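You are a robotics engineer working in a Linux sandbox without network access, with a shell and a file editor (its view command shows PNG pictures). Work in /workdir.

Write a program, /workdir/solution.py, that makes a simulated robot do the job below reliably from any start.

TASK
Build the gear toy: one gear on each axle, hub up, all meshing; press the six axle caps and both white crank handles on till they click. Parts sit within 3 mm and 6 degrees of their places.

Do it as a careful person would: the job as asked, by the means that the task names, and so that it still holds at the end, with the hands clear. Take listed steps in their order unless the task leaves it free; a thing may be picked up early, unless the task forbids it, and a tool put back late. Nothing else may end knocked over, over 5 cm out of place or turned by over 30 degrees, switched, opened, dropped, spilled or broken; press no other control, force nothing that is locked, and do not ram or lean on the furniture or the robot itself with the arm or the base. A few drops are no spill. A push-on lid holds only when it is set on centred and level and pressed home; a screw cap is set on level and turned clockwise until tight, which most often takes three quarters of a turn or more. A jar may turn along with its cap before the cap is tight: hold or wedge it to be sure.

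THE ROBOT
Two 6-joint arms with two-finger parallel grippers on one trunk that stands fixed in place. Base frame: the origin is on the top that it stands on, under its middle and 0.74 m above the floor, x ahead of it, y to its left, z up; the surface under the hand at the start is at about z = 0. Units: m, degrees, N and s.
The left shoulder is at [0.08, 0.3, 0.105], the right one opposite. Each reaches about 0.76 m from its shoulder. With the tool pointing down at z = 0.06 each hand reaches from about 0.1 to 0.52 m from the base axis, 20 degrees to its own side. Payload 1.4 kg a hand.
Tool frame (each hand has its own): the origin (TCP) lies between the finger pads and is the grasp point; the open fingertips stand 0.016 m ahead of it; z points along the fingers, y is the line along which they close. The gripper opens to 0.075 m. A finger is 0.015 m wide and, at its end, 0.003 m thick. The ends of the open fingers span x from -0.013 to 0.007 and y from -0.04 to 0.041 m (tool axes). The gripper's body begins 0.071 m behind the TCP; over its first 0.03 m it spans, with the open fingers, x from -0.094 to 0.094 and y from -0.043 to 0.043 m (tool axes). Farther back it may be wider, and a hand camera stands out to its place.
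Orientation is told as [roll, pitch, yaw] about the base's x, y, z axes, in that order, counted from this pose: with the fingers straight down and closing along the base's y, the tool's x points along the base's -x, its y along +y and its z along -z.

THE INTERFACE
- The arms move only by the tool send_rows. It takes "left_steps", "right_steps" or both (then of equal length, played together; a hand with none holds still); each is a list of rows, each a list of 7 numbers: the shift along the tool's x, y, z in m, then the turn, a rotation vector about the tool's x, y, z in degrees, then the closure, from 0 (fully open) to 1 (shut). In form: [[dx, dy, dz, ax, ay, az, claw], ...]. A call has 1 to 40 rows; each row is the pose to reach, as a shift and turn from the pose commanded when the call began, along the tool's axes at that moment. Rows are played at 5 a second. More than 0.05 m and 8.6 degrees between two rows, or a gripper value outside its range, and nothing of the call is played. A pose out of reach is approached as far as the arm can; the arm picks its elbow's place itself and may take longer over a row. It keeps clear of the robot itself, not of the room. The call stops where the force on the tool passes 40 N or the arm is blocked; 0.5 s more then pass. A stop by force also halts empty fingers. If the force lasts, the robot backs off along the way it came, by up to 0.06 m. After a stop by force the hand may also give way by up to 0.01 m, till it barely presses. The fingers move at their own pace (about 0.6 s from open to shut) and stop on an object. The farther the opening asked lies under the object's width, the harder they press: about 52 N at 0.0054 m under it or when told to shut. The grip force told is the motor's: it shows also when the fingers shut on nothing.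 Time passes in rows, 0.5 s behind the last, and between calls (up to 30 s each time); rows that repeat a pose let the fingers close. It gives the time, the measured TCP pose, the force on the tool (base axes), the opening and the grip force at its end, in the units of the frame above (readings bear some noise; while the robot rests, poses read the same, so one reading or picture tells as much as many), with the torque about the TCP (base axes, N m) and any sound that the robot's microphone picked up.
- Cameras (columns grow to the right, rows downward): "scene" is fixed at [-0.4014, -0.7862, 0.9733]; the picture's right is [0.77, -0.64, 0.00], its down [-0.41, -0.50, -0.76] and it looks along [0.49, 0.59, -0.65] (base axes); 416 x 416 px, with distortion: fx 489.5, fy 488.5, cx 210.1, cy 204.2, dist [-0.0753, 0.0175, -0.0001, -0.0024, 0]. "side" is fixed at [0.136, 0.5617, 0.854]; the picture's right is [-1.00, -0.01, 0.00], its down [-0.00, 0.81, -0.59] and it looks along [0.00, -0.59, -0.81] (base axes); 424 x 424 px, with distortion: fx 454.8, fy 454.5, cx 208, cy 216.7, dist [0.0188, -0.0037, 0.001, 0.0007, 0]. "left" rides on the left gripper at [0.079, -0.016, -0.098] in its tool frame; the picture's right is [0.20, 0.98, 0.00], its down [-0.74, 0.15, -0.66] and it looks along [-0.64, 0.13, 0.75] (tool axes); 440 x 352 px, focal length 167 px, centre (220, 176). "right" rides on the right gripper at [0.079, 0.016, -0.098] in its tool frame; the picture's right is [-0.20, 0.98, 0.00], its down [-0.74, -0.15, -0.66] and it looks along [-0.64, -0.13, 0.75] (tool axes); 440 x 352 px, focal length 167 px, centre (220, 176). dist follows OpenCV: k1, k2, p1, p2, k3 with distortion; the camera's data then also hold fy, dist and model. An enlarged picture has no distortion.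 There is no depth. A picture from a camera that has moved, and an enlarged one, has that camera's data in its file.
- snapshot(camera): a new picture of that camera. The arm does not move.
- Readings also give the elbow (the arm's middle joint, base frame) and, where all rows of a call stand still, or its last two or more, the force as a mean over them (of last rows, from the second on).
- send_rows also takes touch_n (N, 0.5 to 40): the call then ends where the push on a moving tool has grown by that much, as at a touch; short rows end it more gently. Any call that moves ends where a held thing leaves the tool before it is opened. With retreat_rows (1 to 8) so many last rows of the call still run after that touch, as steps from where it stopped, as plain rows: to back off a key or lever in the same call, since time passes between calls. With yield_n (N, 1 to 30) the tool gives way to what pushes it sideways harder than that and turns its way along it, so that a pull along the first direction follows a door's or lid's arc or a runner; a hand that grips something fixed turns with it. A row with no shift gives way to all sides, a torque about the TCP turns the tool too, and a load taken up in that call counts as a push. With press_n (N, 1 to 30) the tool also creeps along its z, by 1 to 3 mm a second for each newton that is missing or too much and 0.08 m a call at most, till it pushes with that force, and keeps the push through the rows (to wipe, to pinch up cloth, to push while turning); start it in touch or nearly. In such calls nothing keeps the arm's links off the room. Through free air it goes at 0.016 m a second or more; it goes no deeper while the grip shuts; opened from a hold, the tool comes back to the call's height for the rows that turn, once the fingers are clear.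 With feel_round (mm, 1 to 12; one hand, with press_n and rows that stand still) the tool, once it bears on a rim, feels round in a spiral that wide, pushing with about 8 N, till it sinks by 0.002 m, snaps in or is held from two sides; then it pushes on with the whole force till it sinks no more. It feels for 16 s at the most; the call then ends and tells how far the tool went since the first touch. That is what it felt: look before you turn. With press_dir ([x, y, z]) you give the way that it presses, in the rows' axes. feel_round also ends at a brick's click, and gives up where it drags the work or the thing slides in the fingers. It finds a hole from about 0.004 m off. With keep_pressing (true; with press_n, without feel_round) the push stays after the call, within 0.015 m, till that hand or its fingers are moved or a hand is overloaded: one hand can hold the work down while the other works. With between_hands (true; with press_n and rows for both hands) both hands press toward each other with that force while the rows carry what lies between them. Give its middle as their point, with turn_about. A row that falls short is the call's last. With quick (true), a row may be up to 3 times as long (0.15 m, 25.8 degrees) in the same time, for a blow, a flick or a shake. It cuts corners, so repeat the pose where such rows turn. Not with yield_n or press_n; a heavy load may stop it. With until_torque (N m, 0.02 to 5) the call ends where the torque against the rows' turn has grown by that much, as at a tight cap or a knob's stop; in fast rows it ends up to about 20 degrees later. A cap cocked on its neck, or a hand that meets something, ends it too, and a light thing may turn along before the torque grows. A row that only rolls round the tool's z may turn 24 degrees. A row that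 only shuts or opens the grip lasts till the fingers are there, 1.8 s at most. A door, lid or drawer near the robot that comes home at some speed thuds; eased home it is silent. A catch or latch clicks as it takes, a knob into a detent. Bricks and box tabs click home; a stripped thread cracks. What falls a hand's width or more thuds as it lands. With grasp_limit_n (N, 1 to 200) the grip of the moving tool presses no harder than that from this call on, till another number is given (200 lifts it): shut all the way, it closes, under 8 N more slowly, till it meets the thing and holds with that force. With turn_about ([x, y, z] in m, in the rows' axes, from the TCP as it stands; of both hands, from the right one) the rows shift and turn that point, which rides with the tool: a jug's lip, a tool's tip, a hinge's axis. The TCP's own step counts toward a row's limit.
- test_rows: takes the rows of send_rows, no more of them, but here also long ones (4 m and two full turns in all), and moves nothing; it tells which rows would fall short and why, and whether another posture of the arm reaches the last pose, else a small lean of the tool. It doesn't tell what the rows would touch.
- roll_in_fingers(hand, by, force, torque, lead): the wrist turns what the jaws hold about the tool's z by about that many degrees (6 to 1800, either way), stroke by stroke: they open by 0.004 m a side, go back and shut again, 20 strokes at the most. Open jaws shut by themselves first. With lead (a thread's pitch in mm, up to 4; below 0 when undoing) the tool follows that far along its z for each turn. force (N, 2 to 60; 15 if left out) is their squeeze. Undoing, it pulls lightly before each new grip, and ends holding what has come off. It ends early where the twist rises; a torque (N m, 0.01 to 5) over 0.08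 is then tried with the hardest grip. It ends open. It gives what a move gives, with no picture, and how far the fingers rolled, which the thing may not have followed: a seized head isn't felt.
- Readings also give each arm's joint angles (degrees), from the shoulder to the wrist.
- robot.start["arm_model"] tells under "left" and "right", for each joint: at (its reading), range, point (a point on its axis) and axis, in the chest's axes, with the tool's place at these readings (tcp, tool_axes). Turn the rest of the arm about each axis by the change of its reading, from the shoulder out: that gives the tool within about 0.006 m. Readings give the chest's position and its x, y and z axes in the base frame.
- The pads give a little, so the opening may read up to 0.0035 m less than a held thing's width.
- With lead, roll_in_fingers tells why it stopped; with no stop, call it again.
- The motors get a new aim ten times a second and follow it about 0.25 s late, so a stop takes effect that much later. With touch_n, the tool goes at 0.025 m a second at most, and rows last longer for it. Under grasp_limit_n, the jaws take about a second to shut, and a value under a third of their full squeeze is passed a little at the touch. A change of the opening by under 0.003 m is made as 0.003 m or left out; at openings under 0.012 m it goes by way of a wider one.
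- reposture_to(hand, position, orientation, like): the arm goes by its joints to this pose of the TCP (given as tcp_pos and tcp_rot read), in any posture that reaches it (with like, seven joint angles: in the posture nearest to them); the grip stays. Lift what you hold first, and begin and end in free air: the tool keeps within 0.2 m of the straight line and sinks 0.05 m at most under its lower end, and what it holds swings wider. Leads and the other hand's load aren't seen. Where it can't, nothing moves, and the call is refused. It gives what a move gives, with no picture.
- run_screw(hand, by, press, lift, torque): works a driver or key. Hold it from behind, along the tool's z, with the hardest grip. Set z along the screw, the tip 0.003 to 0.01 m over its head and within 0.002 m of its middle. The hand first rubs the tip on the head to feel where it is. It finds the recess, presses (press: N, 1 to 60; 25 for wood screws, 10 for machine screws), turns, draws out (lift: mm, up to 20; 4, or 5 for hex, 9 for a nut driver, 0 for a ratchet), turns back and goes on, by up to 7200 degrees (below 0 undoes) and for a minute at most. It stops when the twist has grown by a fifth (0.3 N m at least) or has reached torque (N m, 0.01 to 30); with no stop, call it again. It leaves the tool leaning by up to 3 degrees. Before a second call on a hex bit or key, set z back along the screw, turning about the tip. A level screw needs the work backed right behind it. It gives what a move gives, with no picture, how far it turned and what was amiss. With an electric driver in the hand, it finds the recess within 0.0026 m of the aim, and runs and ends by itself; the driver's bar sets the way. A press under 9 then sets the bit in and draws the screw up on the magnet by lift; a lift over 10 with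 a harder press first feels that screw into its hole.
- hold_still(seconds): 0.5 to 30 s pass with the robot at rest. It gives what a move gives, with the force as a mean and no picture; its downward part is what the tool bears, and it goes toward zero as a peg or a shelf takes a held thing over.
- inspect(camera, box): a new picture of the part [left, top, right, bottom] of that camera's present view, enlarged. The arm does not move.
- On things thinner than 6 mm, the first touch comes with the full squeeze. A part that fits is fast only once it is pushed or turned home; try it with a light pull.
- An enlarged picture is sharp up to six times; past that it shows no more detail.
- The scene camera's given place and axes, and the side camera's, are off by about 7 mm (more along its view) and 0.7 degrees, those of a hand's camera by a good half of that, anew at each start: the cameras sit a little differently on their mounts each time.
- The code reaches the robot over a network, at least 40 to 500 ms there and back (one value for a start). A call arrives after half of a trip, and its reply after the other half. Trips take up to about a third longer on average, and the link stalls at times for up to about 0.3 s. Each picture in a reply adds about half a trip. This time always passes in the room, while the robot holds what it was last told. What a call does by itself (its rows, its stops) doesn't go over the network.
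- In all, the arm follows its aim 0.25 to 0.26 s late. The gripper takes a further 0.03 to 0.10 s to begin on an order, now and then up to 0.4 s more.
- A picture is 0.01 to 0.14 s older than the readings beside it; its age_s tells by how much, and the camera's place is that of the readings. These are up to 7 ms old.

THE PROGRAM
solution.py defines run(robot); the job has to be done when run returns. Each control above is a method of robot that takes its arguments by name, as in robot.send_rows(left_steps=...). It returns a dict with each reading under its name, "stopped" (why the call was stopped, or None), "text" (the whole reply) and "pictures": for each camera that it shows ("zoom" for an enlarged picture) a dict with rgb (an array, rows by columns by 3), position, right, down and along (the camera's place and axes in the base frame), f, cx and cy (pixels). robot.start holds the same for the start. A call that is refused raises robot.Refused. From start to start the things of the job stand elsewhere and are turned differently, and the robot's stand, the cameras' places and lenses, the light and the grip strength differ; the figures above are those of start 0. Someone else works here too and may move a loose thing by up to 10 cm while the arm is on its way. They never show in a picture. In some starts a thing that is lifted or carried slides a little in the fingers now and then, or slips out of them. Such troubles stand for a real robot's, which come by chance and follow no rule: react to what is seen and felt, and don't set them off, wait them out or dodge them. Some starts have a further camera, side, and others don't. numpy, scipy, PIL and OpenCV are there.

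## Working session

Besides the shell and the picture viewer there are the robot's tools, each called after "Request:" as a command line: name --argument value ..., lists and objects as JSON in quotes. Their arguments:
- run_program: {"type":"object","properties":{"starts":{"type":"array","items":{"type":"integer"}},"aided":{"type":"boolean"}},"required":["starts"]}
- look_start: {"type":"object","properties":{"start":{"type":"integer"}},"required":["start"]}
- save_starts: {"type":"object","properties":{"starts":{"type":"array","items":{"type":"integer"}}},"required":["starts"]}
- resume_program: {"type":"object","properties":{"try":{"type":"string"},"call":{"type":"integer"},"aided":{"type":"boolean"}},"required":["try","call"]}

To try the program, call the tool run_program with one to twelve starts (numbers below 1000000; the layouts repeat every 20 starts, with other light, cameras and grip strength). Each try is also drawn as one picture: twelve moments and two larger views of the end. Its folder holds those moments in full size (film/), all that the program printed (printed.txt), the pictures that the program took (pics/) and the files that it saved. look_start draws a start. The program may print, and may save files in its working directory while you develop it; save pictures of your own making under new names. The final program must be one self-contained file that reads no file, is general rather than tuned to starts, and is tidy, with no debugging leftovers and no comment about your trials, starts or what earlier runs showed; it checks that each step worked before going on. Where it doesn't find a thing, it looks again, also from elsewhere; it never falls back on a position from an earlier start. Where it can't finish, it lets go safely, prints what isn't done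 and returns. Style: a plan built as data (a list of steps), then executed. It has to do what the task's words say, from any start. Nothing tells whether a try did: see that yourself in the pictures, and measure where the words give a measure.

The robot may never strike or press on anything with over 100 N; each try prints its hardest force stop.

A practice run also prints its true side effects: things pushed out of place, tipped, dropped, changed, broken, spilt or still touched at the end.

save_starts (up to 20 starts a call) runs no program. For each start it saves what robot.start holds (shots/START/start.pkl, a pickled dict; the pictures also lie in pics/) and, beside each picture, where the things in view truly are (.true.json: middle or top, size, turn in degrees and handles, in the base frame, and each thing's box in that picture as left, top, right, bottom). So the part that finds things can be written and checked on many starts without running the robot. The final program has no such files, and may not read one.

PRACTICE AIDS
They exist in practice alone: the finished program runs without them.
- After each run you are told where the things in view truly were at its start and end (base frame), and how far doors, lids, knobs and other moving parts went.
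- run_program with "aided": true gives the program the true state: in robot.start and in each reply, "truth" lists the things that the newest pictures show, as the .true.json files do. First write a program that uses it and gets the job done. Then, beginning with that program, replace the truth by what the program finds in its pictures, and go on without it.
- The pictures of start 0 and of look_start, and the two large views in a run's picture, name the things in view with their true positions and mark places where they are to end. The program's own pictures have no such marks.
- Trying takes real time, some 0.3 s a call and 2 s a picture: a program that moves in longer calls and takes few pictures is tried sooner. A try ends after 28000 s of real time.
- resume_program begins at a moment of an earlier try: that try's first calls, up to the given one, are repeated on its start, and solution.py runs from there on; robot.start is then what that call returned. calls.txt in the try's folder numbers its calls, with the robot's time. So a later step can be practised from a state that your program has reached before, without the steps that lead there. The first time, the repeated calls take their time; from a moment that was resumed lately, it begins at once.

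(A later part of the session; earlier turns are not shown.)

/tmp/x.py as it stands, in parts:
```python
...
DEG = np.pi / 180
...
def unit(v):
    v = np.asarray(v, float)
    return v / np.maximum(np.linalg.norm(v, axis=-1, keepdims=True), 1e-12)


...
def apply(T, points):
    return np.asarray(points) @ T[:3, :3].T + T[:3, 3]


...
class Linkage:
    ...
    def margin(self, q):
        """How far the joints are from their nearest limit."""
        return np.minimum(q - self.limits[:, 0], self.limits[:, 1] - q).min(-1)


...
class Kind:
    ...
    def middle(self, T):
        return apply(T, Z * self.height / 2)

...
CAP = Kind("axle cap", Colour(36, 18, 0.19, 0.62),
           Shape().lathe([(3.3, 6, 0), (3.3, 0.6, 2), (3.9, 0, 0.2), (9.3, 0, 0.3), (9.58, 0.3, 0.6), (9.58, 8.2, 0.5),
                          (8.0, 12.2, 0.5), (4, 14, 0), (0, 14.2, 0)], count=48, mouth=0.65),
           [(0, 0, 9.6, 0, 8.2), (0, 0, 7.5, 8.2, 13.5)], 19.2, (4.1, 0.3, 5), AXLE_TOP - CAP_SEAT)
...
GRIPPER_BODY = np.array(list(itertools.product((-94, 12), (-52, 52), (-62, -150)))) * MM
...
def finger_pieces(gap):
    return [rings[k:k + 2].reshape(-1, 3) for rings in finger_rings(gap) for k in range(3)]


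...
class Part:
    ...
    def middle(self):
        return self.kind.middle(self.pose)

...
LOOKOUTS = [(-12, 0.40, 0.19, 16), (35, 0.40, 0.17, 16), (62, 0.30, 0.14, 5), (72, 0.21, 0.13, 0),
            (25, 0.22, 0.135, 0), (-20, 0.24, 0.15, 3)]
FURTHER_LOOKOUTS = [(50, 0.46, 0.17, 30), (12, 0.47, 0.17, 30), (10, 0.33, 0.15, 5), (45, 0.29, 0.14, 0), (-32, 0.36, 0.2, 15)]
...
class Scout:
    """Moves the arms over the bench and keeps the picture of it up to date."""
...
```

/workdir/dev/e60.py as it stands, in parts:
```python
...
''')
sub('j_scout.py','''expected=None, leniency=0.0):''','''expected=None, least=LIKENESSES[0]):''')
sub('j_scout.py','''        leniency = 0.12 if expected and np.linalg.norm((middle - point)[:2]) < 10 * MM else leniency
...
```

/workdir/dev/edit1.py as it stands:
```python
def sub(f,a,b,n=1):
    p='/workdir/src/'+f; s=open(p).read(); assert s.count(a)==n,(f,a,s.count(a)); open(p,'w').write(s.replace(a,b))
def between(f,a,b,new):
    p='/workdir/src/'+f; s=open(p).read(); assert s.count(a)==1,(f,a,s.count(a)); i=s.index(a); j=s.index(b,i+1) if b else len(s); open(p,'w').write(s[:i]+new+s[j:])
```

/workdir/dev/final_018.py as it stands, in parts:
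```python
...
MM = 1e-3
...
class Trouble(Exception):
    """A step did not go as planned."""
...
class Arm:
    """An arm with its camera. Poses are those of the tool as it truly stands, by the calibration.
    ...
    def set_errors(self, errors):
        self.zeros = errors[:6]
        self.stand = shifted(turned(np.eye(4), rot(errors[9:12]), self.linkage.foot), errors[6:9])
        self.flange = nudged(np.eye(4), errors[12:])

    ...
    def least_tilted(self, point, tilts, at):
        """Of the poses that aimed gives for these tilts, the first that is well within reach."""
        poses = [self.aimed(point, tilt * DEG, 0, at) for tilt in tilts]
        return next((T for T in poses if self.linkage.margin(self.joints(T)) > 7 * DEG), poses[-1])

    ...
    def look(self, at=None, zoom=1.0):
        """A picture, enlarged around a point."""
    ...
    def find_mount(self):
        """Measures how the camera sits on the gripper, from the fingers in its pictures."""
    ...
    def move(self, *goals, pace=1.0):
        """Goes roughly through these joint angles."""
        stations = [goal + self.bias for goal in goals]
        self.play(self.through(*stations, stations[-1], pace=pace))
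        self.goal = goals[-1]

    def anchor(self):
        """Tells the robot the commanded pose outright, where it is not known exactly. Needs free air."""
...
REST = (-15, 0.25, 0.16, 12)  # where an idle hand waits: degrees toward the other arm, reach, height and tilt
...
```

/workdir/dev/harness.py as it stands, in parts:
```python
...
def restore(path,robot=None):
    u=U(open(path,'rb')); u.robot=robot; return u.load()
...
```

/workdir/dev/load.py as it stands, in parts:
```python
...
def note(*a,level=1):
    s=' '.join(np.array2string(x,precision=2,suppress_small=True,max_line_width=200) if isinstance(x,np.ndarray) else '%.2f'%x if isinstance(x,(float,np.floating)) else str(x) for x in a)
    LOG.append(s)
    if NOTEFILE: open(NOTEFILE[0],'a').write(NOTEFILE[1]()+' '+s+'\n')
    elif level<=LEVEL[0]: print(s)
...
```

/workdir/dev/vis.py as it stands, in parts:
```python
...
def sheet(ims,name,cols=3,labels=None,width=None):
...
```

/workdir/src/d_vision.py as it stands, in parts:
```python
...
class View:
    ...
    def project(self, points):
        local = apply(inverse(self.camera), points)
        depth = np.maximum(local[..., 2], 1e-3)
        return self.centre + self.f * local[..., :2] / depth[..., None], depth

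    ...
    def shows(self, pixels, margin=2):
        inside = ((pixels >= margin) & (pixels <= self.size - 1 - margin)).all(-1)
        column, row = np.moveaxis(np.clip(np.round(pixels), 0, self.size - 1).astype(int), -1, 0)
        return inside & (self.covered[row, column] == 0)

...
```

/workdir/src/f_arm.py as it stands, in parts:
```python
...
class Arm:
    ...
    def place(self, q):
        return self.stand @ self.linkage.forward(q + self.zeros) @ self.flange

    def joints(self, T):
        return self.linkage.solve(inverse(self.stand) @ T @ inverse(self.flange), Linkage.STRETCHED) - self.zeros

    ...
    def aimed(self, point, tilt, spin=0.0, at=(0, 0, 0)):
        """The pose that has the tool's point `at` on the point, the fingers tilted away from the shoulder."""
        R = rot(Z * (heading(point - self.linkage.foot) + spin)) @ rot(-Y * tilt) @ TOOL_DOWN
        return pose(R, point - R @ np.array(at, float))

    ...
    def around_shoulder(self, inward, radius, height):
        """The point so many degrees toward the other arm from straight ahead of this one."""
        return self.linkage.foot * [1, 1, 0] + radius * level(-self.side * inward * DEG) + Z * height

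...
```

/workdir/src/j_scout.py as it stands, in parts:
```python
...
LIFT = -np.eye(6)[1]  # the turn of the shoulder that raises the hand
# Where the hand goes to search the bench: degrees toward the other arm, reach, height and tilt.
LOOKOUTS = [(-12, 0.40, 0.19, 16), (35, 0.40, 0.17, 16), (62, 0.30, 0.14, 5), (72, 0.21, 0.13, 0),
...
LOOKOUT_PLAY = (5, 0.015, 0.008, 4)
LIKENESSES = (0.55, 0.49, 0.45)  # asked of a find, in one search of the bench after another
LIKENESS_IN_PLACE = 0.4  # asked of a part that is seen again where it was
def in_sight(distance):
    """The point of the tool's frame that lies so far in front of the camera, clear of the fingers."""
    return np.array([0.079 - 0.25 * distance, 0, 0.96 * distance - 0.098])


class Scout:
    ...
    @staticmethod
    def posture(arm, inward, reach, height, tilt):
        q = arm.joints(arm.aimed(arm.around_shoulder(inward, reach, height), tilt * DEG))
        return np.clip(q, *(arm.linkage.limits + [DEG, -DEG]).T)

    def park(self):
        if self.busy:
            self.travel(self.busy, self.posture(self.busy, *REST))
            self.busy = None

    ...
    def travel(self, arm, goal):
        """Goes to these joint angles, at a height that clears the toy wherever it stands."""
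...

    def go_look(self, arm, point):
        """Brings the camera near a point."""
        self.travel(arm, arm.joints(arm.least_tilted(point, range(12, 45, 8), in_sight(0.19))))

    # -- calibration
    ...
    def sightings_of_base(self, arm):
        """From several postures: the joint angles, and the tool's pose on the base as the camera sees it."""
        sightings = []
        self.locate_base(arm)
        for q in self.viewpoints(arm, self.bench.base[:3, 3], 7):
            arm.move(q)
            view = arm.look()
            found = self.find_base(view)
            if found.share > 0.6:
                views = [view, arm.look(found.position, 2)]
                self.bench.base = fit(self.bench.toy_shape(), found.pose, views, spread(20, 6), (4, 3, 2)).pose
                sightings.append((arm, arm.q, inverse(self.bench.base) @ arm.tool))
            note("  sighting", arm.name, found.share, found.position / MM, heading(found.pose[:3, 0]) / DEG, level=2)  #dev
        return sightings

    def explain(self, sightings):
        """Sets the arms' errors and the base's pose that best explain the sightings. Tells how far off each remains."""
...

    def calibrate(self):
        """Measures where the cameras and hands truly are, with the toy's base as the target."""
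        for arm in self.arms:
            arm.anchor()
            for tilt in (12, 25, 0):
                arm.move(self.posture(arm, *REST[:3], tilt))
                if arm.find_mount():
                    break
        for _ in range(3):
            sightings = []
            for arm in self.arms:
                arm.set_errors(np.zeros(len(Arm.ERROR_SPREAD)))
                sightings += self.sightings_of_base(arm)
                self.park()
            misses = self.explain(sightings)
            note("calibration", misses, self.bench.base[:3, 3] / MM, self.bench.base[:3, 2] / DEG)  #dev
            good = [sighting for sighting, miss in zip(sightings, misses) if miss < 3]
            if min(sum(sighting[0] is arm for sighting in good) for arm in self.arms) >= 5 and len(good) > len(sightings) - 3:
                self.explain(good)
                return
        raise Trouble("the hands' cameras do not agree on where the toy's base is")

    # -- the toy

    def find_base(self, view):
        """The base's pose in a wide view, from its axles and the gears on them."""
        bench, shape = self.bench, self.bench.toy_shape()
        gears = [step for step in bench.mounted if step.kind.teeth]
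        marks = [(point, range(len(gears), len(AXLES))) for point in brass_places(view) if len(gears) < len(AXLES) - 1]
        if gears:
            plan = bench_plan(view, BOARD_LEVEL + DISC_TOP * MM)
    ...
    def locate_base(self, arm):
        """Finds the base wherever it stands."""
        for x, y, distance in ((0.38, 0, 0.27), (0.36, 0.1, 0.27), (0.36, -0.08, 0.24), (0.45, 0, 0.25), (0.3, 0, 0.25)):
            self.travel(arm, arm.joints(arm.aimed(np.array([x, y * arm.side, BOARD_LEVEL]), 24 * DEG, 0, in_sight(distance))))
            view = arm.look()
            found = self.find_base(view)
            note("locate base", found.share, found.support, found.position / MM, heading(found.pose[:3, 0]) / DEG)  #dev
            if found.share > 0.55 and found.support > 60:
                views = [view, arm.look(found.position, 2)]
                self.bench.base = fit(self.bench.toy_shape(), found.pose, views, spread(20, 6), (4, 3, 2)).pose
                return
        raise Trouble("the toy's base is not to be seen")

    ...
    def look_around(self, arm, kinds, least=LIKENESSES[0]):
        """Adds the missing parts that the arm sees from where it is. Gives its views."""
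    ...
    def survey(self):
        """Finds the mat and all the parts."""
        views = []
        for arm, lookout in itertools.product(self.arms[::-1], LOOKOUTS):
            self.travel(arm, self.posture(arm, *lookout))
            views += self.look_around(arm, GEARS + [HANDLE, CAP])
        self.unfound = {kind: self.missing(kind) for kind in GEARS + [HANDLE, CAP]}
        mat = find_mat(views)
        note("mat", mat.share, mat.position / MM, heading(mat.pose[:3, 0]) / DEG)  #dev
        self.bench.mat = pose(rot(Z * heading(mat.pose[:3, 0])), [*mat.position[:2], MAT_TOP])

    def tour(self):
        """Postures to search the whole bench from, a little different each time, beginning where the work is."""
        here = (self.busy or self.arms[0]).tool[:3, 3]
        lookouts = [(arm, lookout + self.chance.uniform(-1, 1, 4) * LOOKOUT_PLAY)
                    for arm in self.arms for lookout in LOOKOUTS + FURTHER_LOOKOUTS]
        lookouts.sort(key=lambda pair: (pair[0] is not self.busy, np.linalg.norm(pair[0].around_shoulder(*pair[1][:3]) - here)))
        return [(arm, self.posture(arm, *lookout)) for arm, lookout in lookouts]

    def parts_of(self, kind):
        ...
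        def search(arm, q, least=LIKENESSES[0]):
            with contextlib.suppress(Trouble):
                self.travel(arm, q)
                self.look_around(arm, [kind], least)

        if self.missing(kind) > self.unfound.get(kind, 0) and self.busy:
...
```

View /workdir/view/a.png

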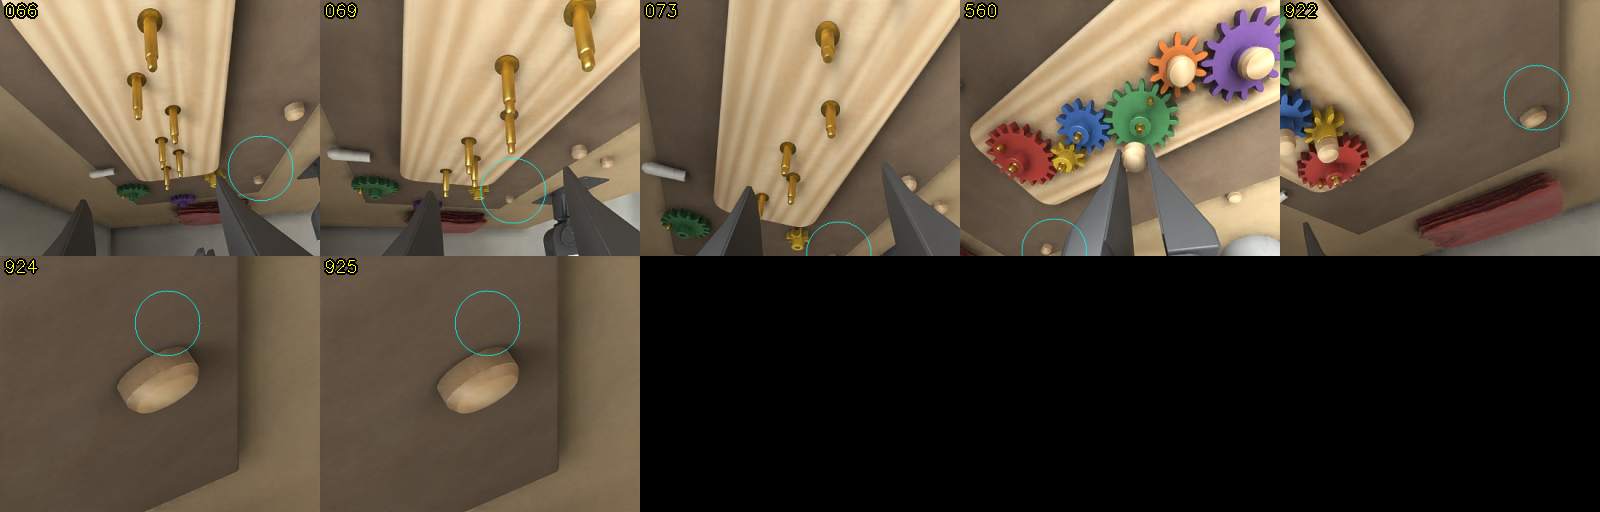

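```bash
cd /workdir/dev; sed -n '/^class View/,/def shows_colour/p' ../src/d_vision.py | head -80; cat > cover.py <<'E'
from vis import *
import harness
sc=harness.restore(sorted(glob.glob('/workdir/runs/019_start59/ck/*step0.pkl'))[-1]); arms=sc.arms
xs,ys=np.arange(-0.04,0.70,0.01),np.arange(-0.66,0.661,0.01); G=np.array([[x,y,0.01] for x in xs for y in ys])
def seen(arm,q,gap=0.03):
    tool=arm.place(q); v=copy.copy(arm.lens); v.camera=tool@arm.mount; v.covered=np.zeros_like(arm.lens.covered)
    v.cover([apply(tool,p) for p in finger_pieces(gap)+[GRIPPER_BODY]])
    ok=np.ones(len(G),bool)
    for d in np.array([[1,0,0],[-1,0,0],[0,1,0],[0,-1,0]])*0.018:
        px=v.project(G+d)[0]; ok&=v.shows(px)&(px[:,1]<v.size[1]/2)&((G-v.eye)@v.camera[:3,2]>0.02)
    ray=unit(G-v.eye)
    return ok&(np.linalg.norm(G-v.eye,axis=1)<0.42)&(ray[:,2]<-0.5)
def cover(looks,post=Scout.posture):
    return sum(seen(a,post(a,*l)).astype(int) for a in arms for l in looks).reshape(len(xs),len(ys))
def pic(c):
    im=np.array([[60,0,0],[200,120,0],[120,200,0],[0,200,0],[0,200,200]],'u1')[np.minimum(c,4)][::-1,::-1]
    im=cv2.resize(im,None,fx=5,fy=5,interpolation=cv2.INTER_NEAREST).copy()
    def P(x,y): return (int((ys[-1]-y)/0.01*5+2),int((xs[-1]-x)/0.01*5+2))
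    for a in arms: cv2.circle(im,P(*a.linkage.foot[:2]),27,(255,255,255),1)
    cv2.circle(im,P(0,0),27,(255,255,255),1)
    for s,f in pickle.load(open('layout_cks.pkl','rb')).items():
        for p in harness.restore(f).bench.loose: cv2.circle(im,P(*p.middle[:2]),2,(255,255,255) if p.kind is CAP else (0,0,255),-1)
    return im
if __name__=='__main__':
    sheet([pic(cover(LOOKOUTS)),pic(cover(LOOKOUTS+FURTHER_LOOKOUTS))],'a',2,['survey','all'])
E
python cover.py
```

```text
class View:
    """A picture, and the place of its camera."""

    def __init__(self, picture, camera):
        self.rgb = np.asarray(picture["rgb"])
        self.f = float(picture["f"])
        self.centre = np.array([picture["cx"], picture["cy"]], float) - 0.5
        self.camera = camera
        self.size = np.array(self.rgb.shape[1::-1])
        self.covered = np.zeros(self.rgb.shape[:2], np.uint8)
        self.tones = cv2.GaussianBlur(self.rgb.astype(np.float32) @ OPPONENT_COLOURS.T, (0, 0), 0.7)
        self.grain = 1.5 * float(np.median(np.linalg.norm(self.tones[::3, 2:] - self.tones[::3, :-2], axis=2))) / 2

    @property
    def eye(self):
        return self.camera[:3, 3]

    def project(self, points):
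        local = apply(inverse(self.camera), points)
        depth = np.maximum(local[..., 2], 1e-3)
        return self.centre + self.f * local[..., :2] / depth[..., None], depth

    def rays(self, pixels):
        flat = (np.asarray(pixels, float) - self.centre) / self.f
        return unit(np.concatenate([flat, np.ones_like(flat[..., :1])], -1) @ self.camera[:3, :3].T)

    def on_plane(self, pixels, height):
        rays = self.rays(pixels)
        return self.eye + rays * ((height - self.eye[2]) / np.minimum(rays[..., 2], -1e-3))[..., None]

    def cover(self, hulls):
        """Marks the picture as hidden behind these convex bodies."""
        mask = np.zeros_like(self.covered)
        for corners in hulls:
            pixels = np.round(np.clip(self.project(corners)[0], -9000, 9000)).astype(np.int32)
            cv2.fillConvexPoly(mask, cv2.convexHull(pixels), 1)
        self.covered |= cv2.dilate(mask, np.ones((7, 7), np.uint8))

    def uncovered(self):
        view = copy.copy(self)
        view.covered = np.zeros_like(self.covered)
        return view

    def shows(self, pixels, margin=2):
        inside = ((pixels >= margin) & (pixels <= self.size - 1 - margin)).all(-1)
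        column, row = np.moveaxis(np.clip(np.round(pixels), 0, self.size - 1).astype(int), -1, 0)
        return inside & (self.covered[row, column] == 0)

    def sample(self, pixels):
        grid = pixels.reshape(-1, pixels.shape[-2], 2).astype(np.float32)
        values = cv2.remap(self.tones, grid, None, cv2.INTER_LINEAR, borderMode=cv2.BORDER_REPLICATE)
        return values.reshape(*pixels.shape[:-1], 3)

    def shows_colour(self, points, colour):
```

View /workdir/view/a.png

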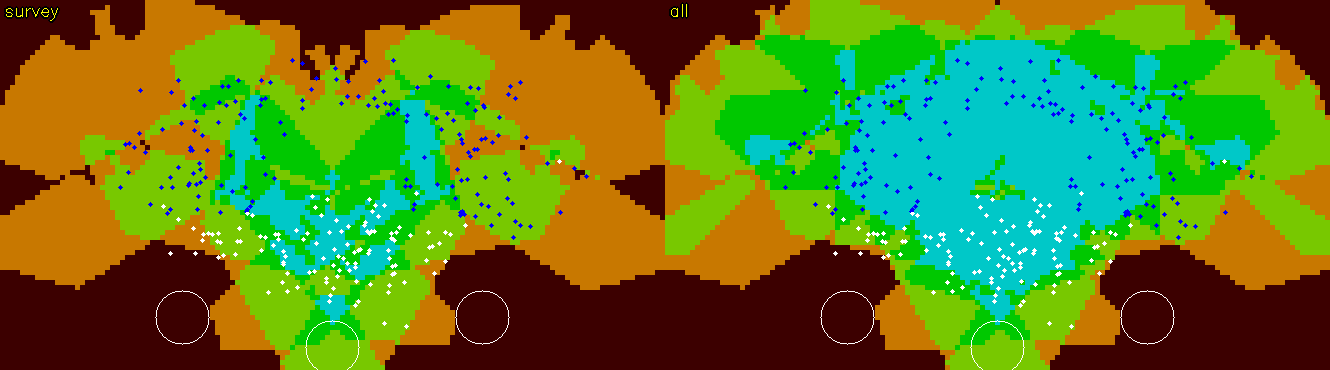

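```bash
cd /workdir/dev; cat > cover2.py <<'E'
from cover import *
a=arms[0]; print(a.linkage.limits/DEG)
def post(arm,inward,reach,height,tilt,spin=0):
    return arm.joints(arm.aimed(arm.around_shoulder(inward,reach,height),tilt*DEG,-arm.side*spin*DEG))
rel=G[:,:2]-a.linkage.foot[:2]; r=np.hypot(*rel.T); ang=-np.arctan2(rel[:,1],rel[:,0])/DEG
base=cover(LOOKOUTS).ravel()
want=(r>0.09)&(r<0.24)&(ang>-60)&(ang<100)&(base==0); print(want.sum())
res=[]
for l in itertools.product(range(-40,81,15),(0.18,0.21,0.24,0.28),(0.14,0.17),(-10,0,10),(-120,-90,-60,0,60,90,120)):
    q=post(a,*l)
    if a.linkage.margin(q)>6*DEG: res.append(((seen(a,q)&want).sum(),l,round(a.linkage.margin(q)/DEG)))
res.sort(reverse=True); print(*res[:14],sep='\n'); print([x for x in res if x[1][4]==0][:5]); print([x for x in res if abs(x[1][4])==90][:6])
E
python cover2.py
```

```text
[[-173.  148.]
 [ -88.  118.]
 [ -58.   85.]
 [-178.   -2.]
 [ -88.   88.]
 [-118.  118.]]
148
(np.int64(148), (65, 0.18, 0.14, 0, -60), 8)
(np.int64(148), (50, 0.21, 0.14, 0, -60), 9)
(np.int64(148), (50, 0.18, 0.14, 10, -60), 11)
(np.int64(148), (35, 0.21, 0.14, 0, -60), 9)
(np.int64(148), (-40, 0.24, 0.14, 0, 90), 10)
(np.int64(148), (-40, 0.21, 0.14, 0, 90), 9)
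(np.int64(147), (50, 0.18, 0.14, 0, -60), 8)
(np.int64(147), (35, 0.24, 0.14, 0, -60), 10)
(np.int64(147), (35, 0.18, 0.14, 0, -60), 8)
(np.int64(147), (-40, 0.18, 0.14, 0, 60), 8)
(np.int64(146), (-40, 0.18, 0.14, 0, 90), 7)
(np.int64(145), (35, 0.18, 0.14, 10, -60), 11)
(np.int64(145), (-40, 0.21, 0.14, 10, 90), 8)
(np.int64(143), (50, 0.21, 0.14, 10, -60), 13)
[(np.int64(90), (-10, 0.18, 0.14, 0, 0), 9), (np.int64(88), (5, 0.18, 0.14, 0, 0), 9), (np.int64(86), (-25, 0.18, 0.14, 0, 0), 9), (np.int64(73), (-40, 0.18, 0.14, 0, 0), 9), (np.int64(72), (20, 0.18, 0.14, 0, 0), 9)]
[(np.int64(148), (-40, 0.24, 0.14, 0, 90), 10), (np.int64(148), (-40, 0.21, 0.14, 0, 90), 9), (np.int64(146), (-40, 0.18, 0.14, 0, 90), 7), (np.int64(145), (-40, 0.21, 0.14, 10, 90), 8), (np.int64(141), (-40, 0.28, 0.14, 0, 90), 11), (np.int64(140), (-40, 0.24, 0.14, 10, 90), 9)]
```

```bash
cd /workdir; sed -n 152,172p runs/018_start54/calls.txt | tr '\n' ';'; echo; awk '$1>=150 && $1<=172' runs/019_start54/notes.txt | cut -c1-170 | head -20;  sed -n 152,172p runs/019_start54/calls.txt | tr '\n' ';'
```

```text
152 134.9 s send_rows;153 135.1 s inspect;154 135.2 s inspect;155 135.4 s inspect;156 135.6 s inspect;157 139.2 s test_rows;158 140.6 s send_rows;159 140.7 s test_rows;160 143.6 s send_rows;161 144.6 s send_rows;162 146.2 s send_rows;163 146.4 s test_rows;164 146.6 s test_rows;165 147.6 s send_rows;166 147.7 s test_rows;167 148.8 s send_rows;168 149.6 s reposture_to;169 152.4 s send_rows;170 152.6 s inspect;171 152.9 s test_rows;172 154.9 s send_rows;
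 154   141   examine purple gear 0.71 1.11 [266.32 328.01  21.05] [0.02 0.   1.  ] True
 154   141 found purple gear [266.32 328.01  21.05] [0.02 0.   1.  ]
 160   146 mat 0.30 [311.77 -36.2    9.74] -0.23
 160   146 route purple gear at axle 1 [2.78  inf] direct [2.78  inf] from [266.32 328.01  21.05] [0.02 0.   1.  ]
 165   156   examine purple gear 0.72 1.05 [268.7  326.48  22.38] [ 0.01 -0.    1.  ] True
 166   156  take left [ -7.33   2.22 -10.73] 3.90 27.00 tool z [ 0.48  0.09 -0.87] cost 2.22 sag -0.25
 167   159   settle [-1.21 -0.42 -2.51] [-0.42  0.6  -0.19]
 168   161   settle [-0.19  0.19  1.  ] [0.13 0.21 0.05]
 169   161   examine purple gear 0.68 1.00 [268.28 327.66  22.11] [ 0.01 -0.    1.  ] True
 170   161  take left [-0.88 -0.86 -1.03] 0.29 27.00 tool z [ 0.48  0.09 -0.87] cost 2.14 sag 0.00
 171   164  short 1.46
 172   165  down [0.38 0.46 0.26]
152 141.6 s inspect;153 141.8 s inspect;154 142.2 s inspect;155 142.6 s test_rows;156 145.8 s send_rows;157 146.0 s inspect;158 146.2 s inspect;159 146.3 s inspect;160 146.5 s inspect;161 151.4 s test_rows;162 152.8 s send_rows;163 152.9 s test_rows;164 156.2 s send_rows;165 156.3 s inspect;166 156.7 s test_rows;167 158.7 s send_rows;168 161.0 s send_rows;169 161.1 s inspect;170 161.6 s test_rows;171 164.2 s send_rows;172 165.2 s send_rows;
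```

```bash
cd /workdir; cat > solution.py <<'E'
def run(robot):
    print(robot.start.get("stopped")); print(robot.start["text"][:1300])
E
```

```text
(no output)
```

Request:
resume_program --try "018_start54" --call 160 --aided true

```text
start 54: the program ran to its end; ended at 144 s after 0 calls; force stops 0; side effects: none; picture: runs/020_start54/film.png
truly, at the start (base frame, m): gear toy base middle [0.34, -0.04, 0.037], turned -90.0 degrees; toy gear middle [0.488, -0.272, 0.02], turned 67.0 degrees; toy gear middle [0.275, 0.17, 0.022], turned -40.0 degrees; toy gear middle [0.335, -0.258, 0.022], turned 95.0 degrees; toy gear middle [0.485, 0.209, 0.02], turned 115.0 degrees; toy gear middle [0.246, -0.374, 0.022], turned 135.0 degrees; toy gear middle [0.272, 0.325, 0.022], turned 177.0 degrees; axle cap middle [0.133, 0.097, 0.007], turned 121.0 degrees; axle cap middle [0.229, -0.238, 0.016], turned 92.0 degrees; axle cap middle [0.151, -0.123, 0.007], turned 79.0 degrees; axle cap middle [0.156, -0.033, 0.011], turned -13.0 degrees; axle cap middle [0.206, -0.201, 0.016], turned -172.0 degrees; axle cap middle [0.198, -0.056, 0.016], turned -150.0 degrees; crank handle middle [0.453, -0.148, 0.016], turned 97.0 degrees; crank handle middle [0.469, -0.113, 0.016], turned -178.0 degrees; folded red t-shirt middle [0.28, 0.485, 0.031], turned -89.0 degrees
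truly, at the end (base frame, m): gear toy base middle [0.34, -0.04, 0.037], turned -90.0 degrees; toy gear middle [0.488, -0.272, 0.02], turned 67.0 degrees; toy gear middle [0.275, 0.17, 0.022], turned -40.0 degrees; toy gear middle [0.335, -0.258, 0.022], turned 95.0 degrees; toy gear middle [0.485, 0.209, 0.02], turned 115.0 degrees; toy gear middle [0.246, -0.374, 0.022], turned 135.0 degrees; toy gear middle [0.272, 0.325, 0.022], turned 177.0 degrees; axle cap middle [0.133, 0.097, 0.007], turned 121.0 degrees; axle cap middle [0.229, -0.238, 0.016], turned 92.0 degrees; axle cap middle [0.151, -0.123, 0.007], turned 79.0 degrees; axle cap middle [0.156, -0.033, 0.011], turned -13.0 degrees; axle cap middle [0.206, -0.201, 0.016], turned -172.0 degrees; axle cap middle [0.198, -0.056, 0.016], turned -150.0 degrees; crank handle middle [0.453, -0.148, 0.016], turned 97.0 degrees; crank handle middle [0.469, -0.113, 0.016], turned -178.0 degrees; folded red t-shirt middle [0.28, 0.485, 0.031], turned -89.0 degrees
None
time: 143.6
left_tcp_pos: [0.2704, 0.327, 0.0994]
left_tcp_rot: [-3.0, -43.1, 13.6]
left_wrist_force: [1.0, 1.8, 1.1]
left_wrist_torque: [0.06, 0.07, -0.03]
left_finger_gap: 0.027
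left_grasp_force: 0.0
left_joint angles: [-7.1, -46.6, 0.0, 146.2, 37.2, 91.4, 4.7]
left_elbow: [-0.111, 0.2791, 0.286]
left hand out of reach, approached as far as the arm can: row 11 (row 11: the arm would meet the robot's body; short by 0.01 m and 3.0 degrees)
right_tcp_pos: [0.304, -0.3653, 0.1598]
right_tcp_rot: [0.8, -11.1, -17.9]
right_wrist_force: [1.2, -0.2, -0.3]
right_wrist_torque: [-0.01, -0.01, -0.02]
right_finger_gap: 0.075
right_grasp_force: 0.1
right_joint angles: [-15.6, -4.5, 0.0, 100.1, 73.3, 89.6, 2.2]
right_elbow: [0.06, -0.3002, 0.3678]
left joints allow a turn about the tool's z of: [0.0, -120.0]
chest position: [-0.0, -0.0001, 0.1048]
chest axes: [[1.0, 0.0, 0.0], [0.0, 1.0, 0.0], [0.0, 0.0, 1.0]]
```

```bash
cd /workdir; cp dev/final_018.py solution.py; cd dev; python - <<'E'
from edit1 import *
between('j_scout.py','# Where the hand goes to search','LIKENESSES =','''# Where the hand goes to search the bench: degrees toward the other arm, reach, height, tilt and turn of the wrist.
LOOKOUTS = [(-12, 0.40, 0.19, 16, 0), (35, 0.40, 0.17, 16, 0), (62, 0.30, 0.14, 5, 0), (72, 0.21, 0.13, 0, 0),
            (40, 0.23, 0.145, 0, -60), (25, 0.22, 0.135, 0, 0), (-20, 0.24, 0.15, 3, 0)]
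FURTHER_LOOKOUTS = [(50, 0.46, 0.17, 30, 0), (12, 0.47, 0.17, 30, 0), (10, 0.33, 0.15, 5, 0), (45, 0.29, 0.14, 0, 0),
                    (-32, 0.36, 0.2, 15, 0), (-35, 0.24, 0.15, 0, 85)]
LOOKOUT_PLAY = (5, 0.015, 0.008, 4, 10)
''')
sub('j_scout.py','''    def posture(arm, inward, reach, height, tilt):
        q = arm.joints(arm.aimed(arm.around_shoulder(inward, reach, height), tilt * DEG))
''','''    def posture(arm, inward, reach, height, tilt, turn=0):
        q = arm.joints(arm.aimed(arm.around_shoulder(inward, reach, height), tilt * DEG, -arm.side * turn * DEG))
''')
sub('j_scout.py','lookout + self.chance.uniform(-1, 1, 4) * LOOKOUT_PLAY','lookout + self.chance.uniform(-1, 1, len(lookout)) * LOOKOUT_PLAY')
sub('j_scout.py','''    def go_look(self, arm, point):
        """Brings the camera near a point."""
        self.travel(arm, arm.joints(arm.least_tilted(point, range(12, 45, 8), in_sight(0.19))))
''','''    def venture(self, arm, goal):
        """Travels as far as the robot lets it; a picture can be taken from wherever that is."""
        with contextlib.suppress(Trouble):
            self.travel(arm, goal)

    def go_look(self, arm, point):
        """Brings the camera near a point."""
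        self.venture(arm, arm.joints(arm.least_tilted(point, range(12, 45, 8), in_sight(0.19))))
''')
sub('j_scout.py','''            arm.move(q)
            view = arm.look()
''','''            with contextlib.suppress(Trouble):
                arm.move(q)
            view = arm.look()
''')
between('j_scout.py','    def calibrate(self):','    # -- the toy','''    def sight_and_explain(self):
        """Tells whether enough sightings by both arms agree."""
        sightings = []
        for arm in self.arms:
            arm.set_errors(np.zeros(len(Arm.ERROR_SPREAD)))
            sightings += self.sightings_of_base(arm)
            self.park()
        if not sightings:
            return False
        misses = self.explain(sightings)
        note("calibration", misses, self.bench.base[:3, 3] / MM, self.bench.base[:3, 2] / DEG)  #dev
        good = [sighting for sighting, miss in zip(sightings, misses) if miss < 3]
        if min(sum(sighting[0] is arm for sighting in good) for arm in self.arms) < 5 or len(good) < len(sightings) - 2:
            return False
        self.explain(good)
        return True

    def calibrate(self):
        """Measures where the cameras and hands truly are, with the toy's base as the target."""
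        for arm in self.arms:
            arm.anchor()
            for tilt in (12, 25, 0):
                with contextlib.suppress(Trouble):
                    arm.move(self.posture(arm, *REST[:3], tilt))
                if arm.find_mount():
                    break
        for _ in range(4):
            with contextlib.suppress(Trouble):
                if self.sight_and_explain():
                    return
        raise Trouble("the toy's base is not found, or the hands' cameras do not agree on where it is")

''')
sub('j_scout.py','''            self.travel(arm, arm.joints(arm.aimed(np.array([x, y * arm.side''','''            self.venture(arm, arm.joints(arm.aimed(np.array([x, y * arm.side''')
sub('j_scout.py','''            self.travel(arm, self.posture(arm, *lookout))
            views +=''','''            self.venture(arm, self.posture(arm, *lookout))
            views +=''')
sub('j_scout.py','''            with contextlib.suppress(Trouble):
                self.travel(arm, q)
                self.look_around(arm, [kind], least)
''','''            self.venture(arm, q)
            self.look_around(arm, [kind], least)
''')
E
python cover.py; python - <<'E'
from cover import *
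for l in LOOKOUTS+FURTHER_LOOKOUTS: print(l,[round(a.linkage.margin(Scout.posture(a,*l))/DEG) for a in arms],(Scout.posture(arms[0],*l)/DEG).round())
E
```

```text
(-12, 0.4, 0.19, 16, 0) [9, 4] [ 12.  25. -32. -11.  -0.  -1.]
(35, 0.4, 0.17, 16, 0) [14, 10] [-35.  23. -25. -16.  -0.  -0.]
(62, 0.3, 0.14, 5, 0) [14, 11] [-63.  10.  -1. -16.  -0.   0.]
(72, 0.21, 0.13, 0, 0) [13, 10] [-73.  -5.  18. -15.  -0.   1.]
(40, 0.23, 0.145, 0, -60) [9, 7] [-32.  -5.  14. -11.  -0.  51.]
(25, 0.22, 0.135, 0, 0) [12, 9] [-25.  -4.  15. -14.  -0.  -0.]
(-20, 0.24, 0.15, 3, 0) [11, 9] [ 21.  -1.  10. -13.   0.  -1.]
(50, 0.46, 0.17, 30, 0) [31, 28] [-50.  23. -22. -33.  -0.   0.]
(12, 0.47, 0.17, 30, 0) [30, 26] [-12.  26. -25. -32.  -0.  -0.]
(10, 0.33, 0.15, 5, 0) [10, 7] [-10.  17. -11. -12.  -0.  -0.]
(45, 0.29, 0.14, 0, 0) [9, 6] [-45.  12.  -3. -11.  -0.   0.]
(-32, 0.36, 0.2, 15, 0) [8, 5] [ 33.  17. -23. -10.   0.  -1.]
(-35, 0.24, 0.15, 0, 85) [8, 6] [ 26.  -6.  15. -10.  -1. -76.]
```

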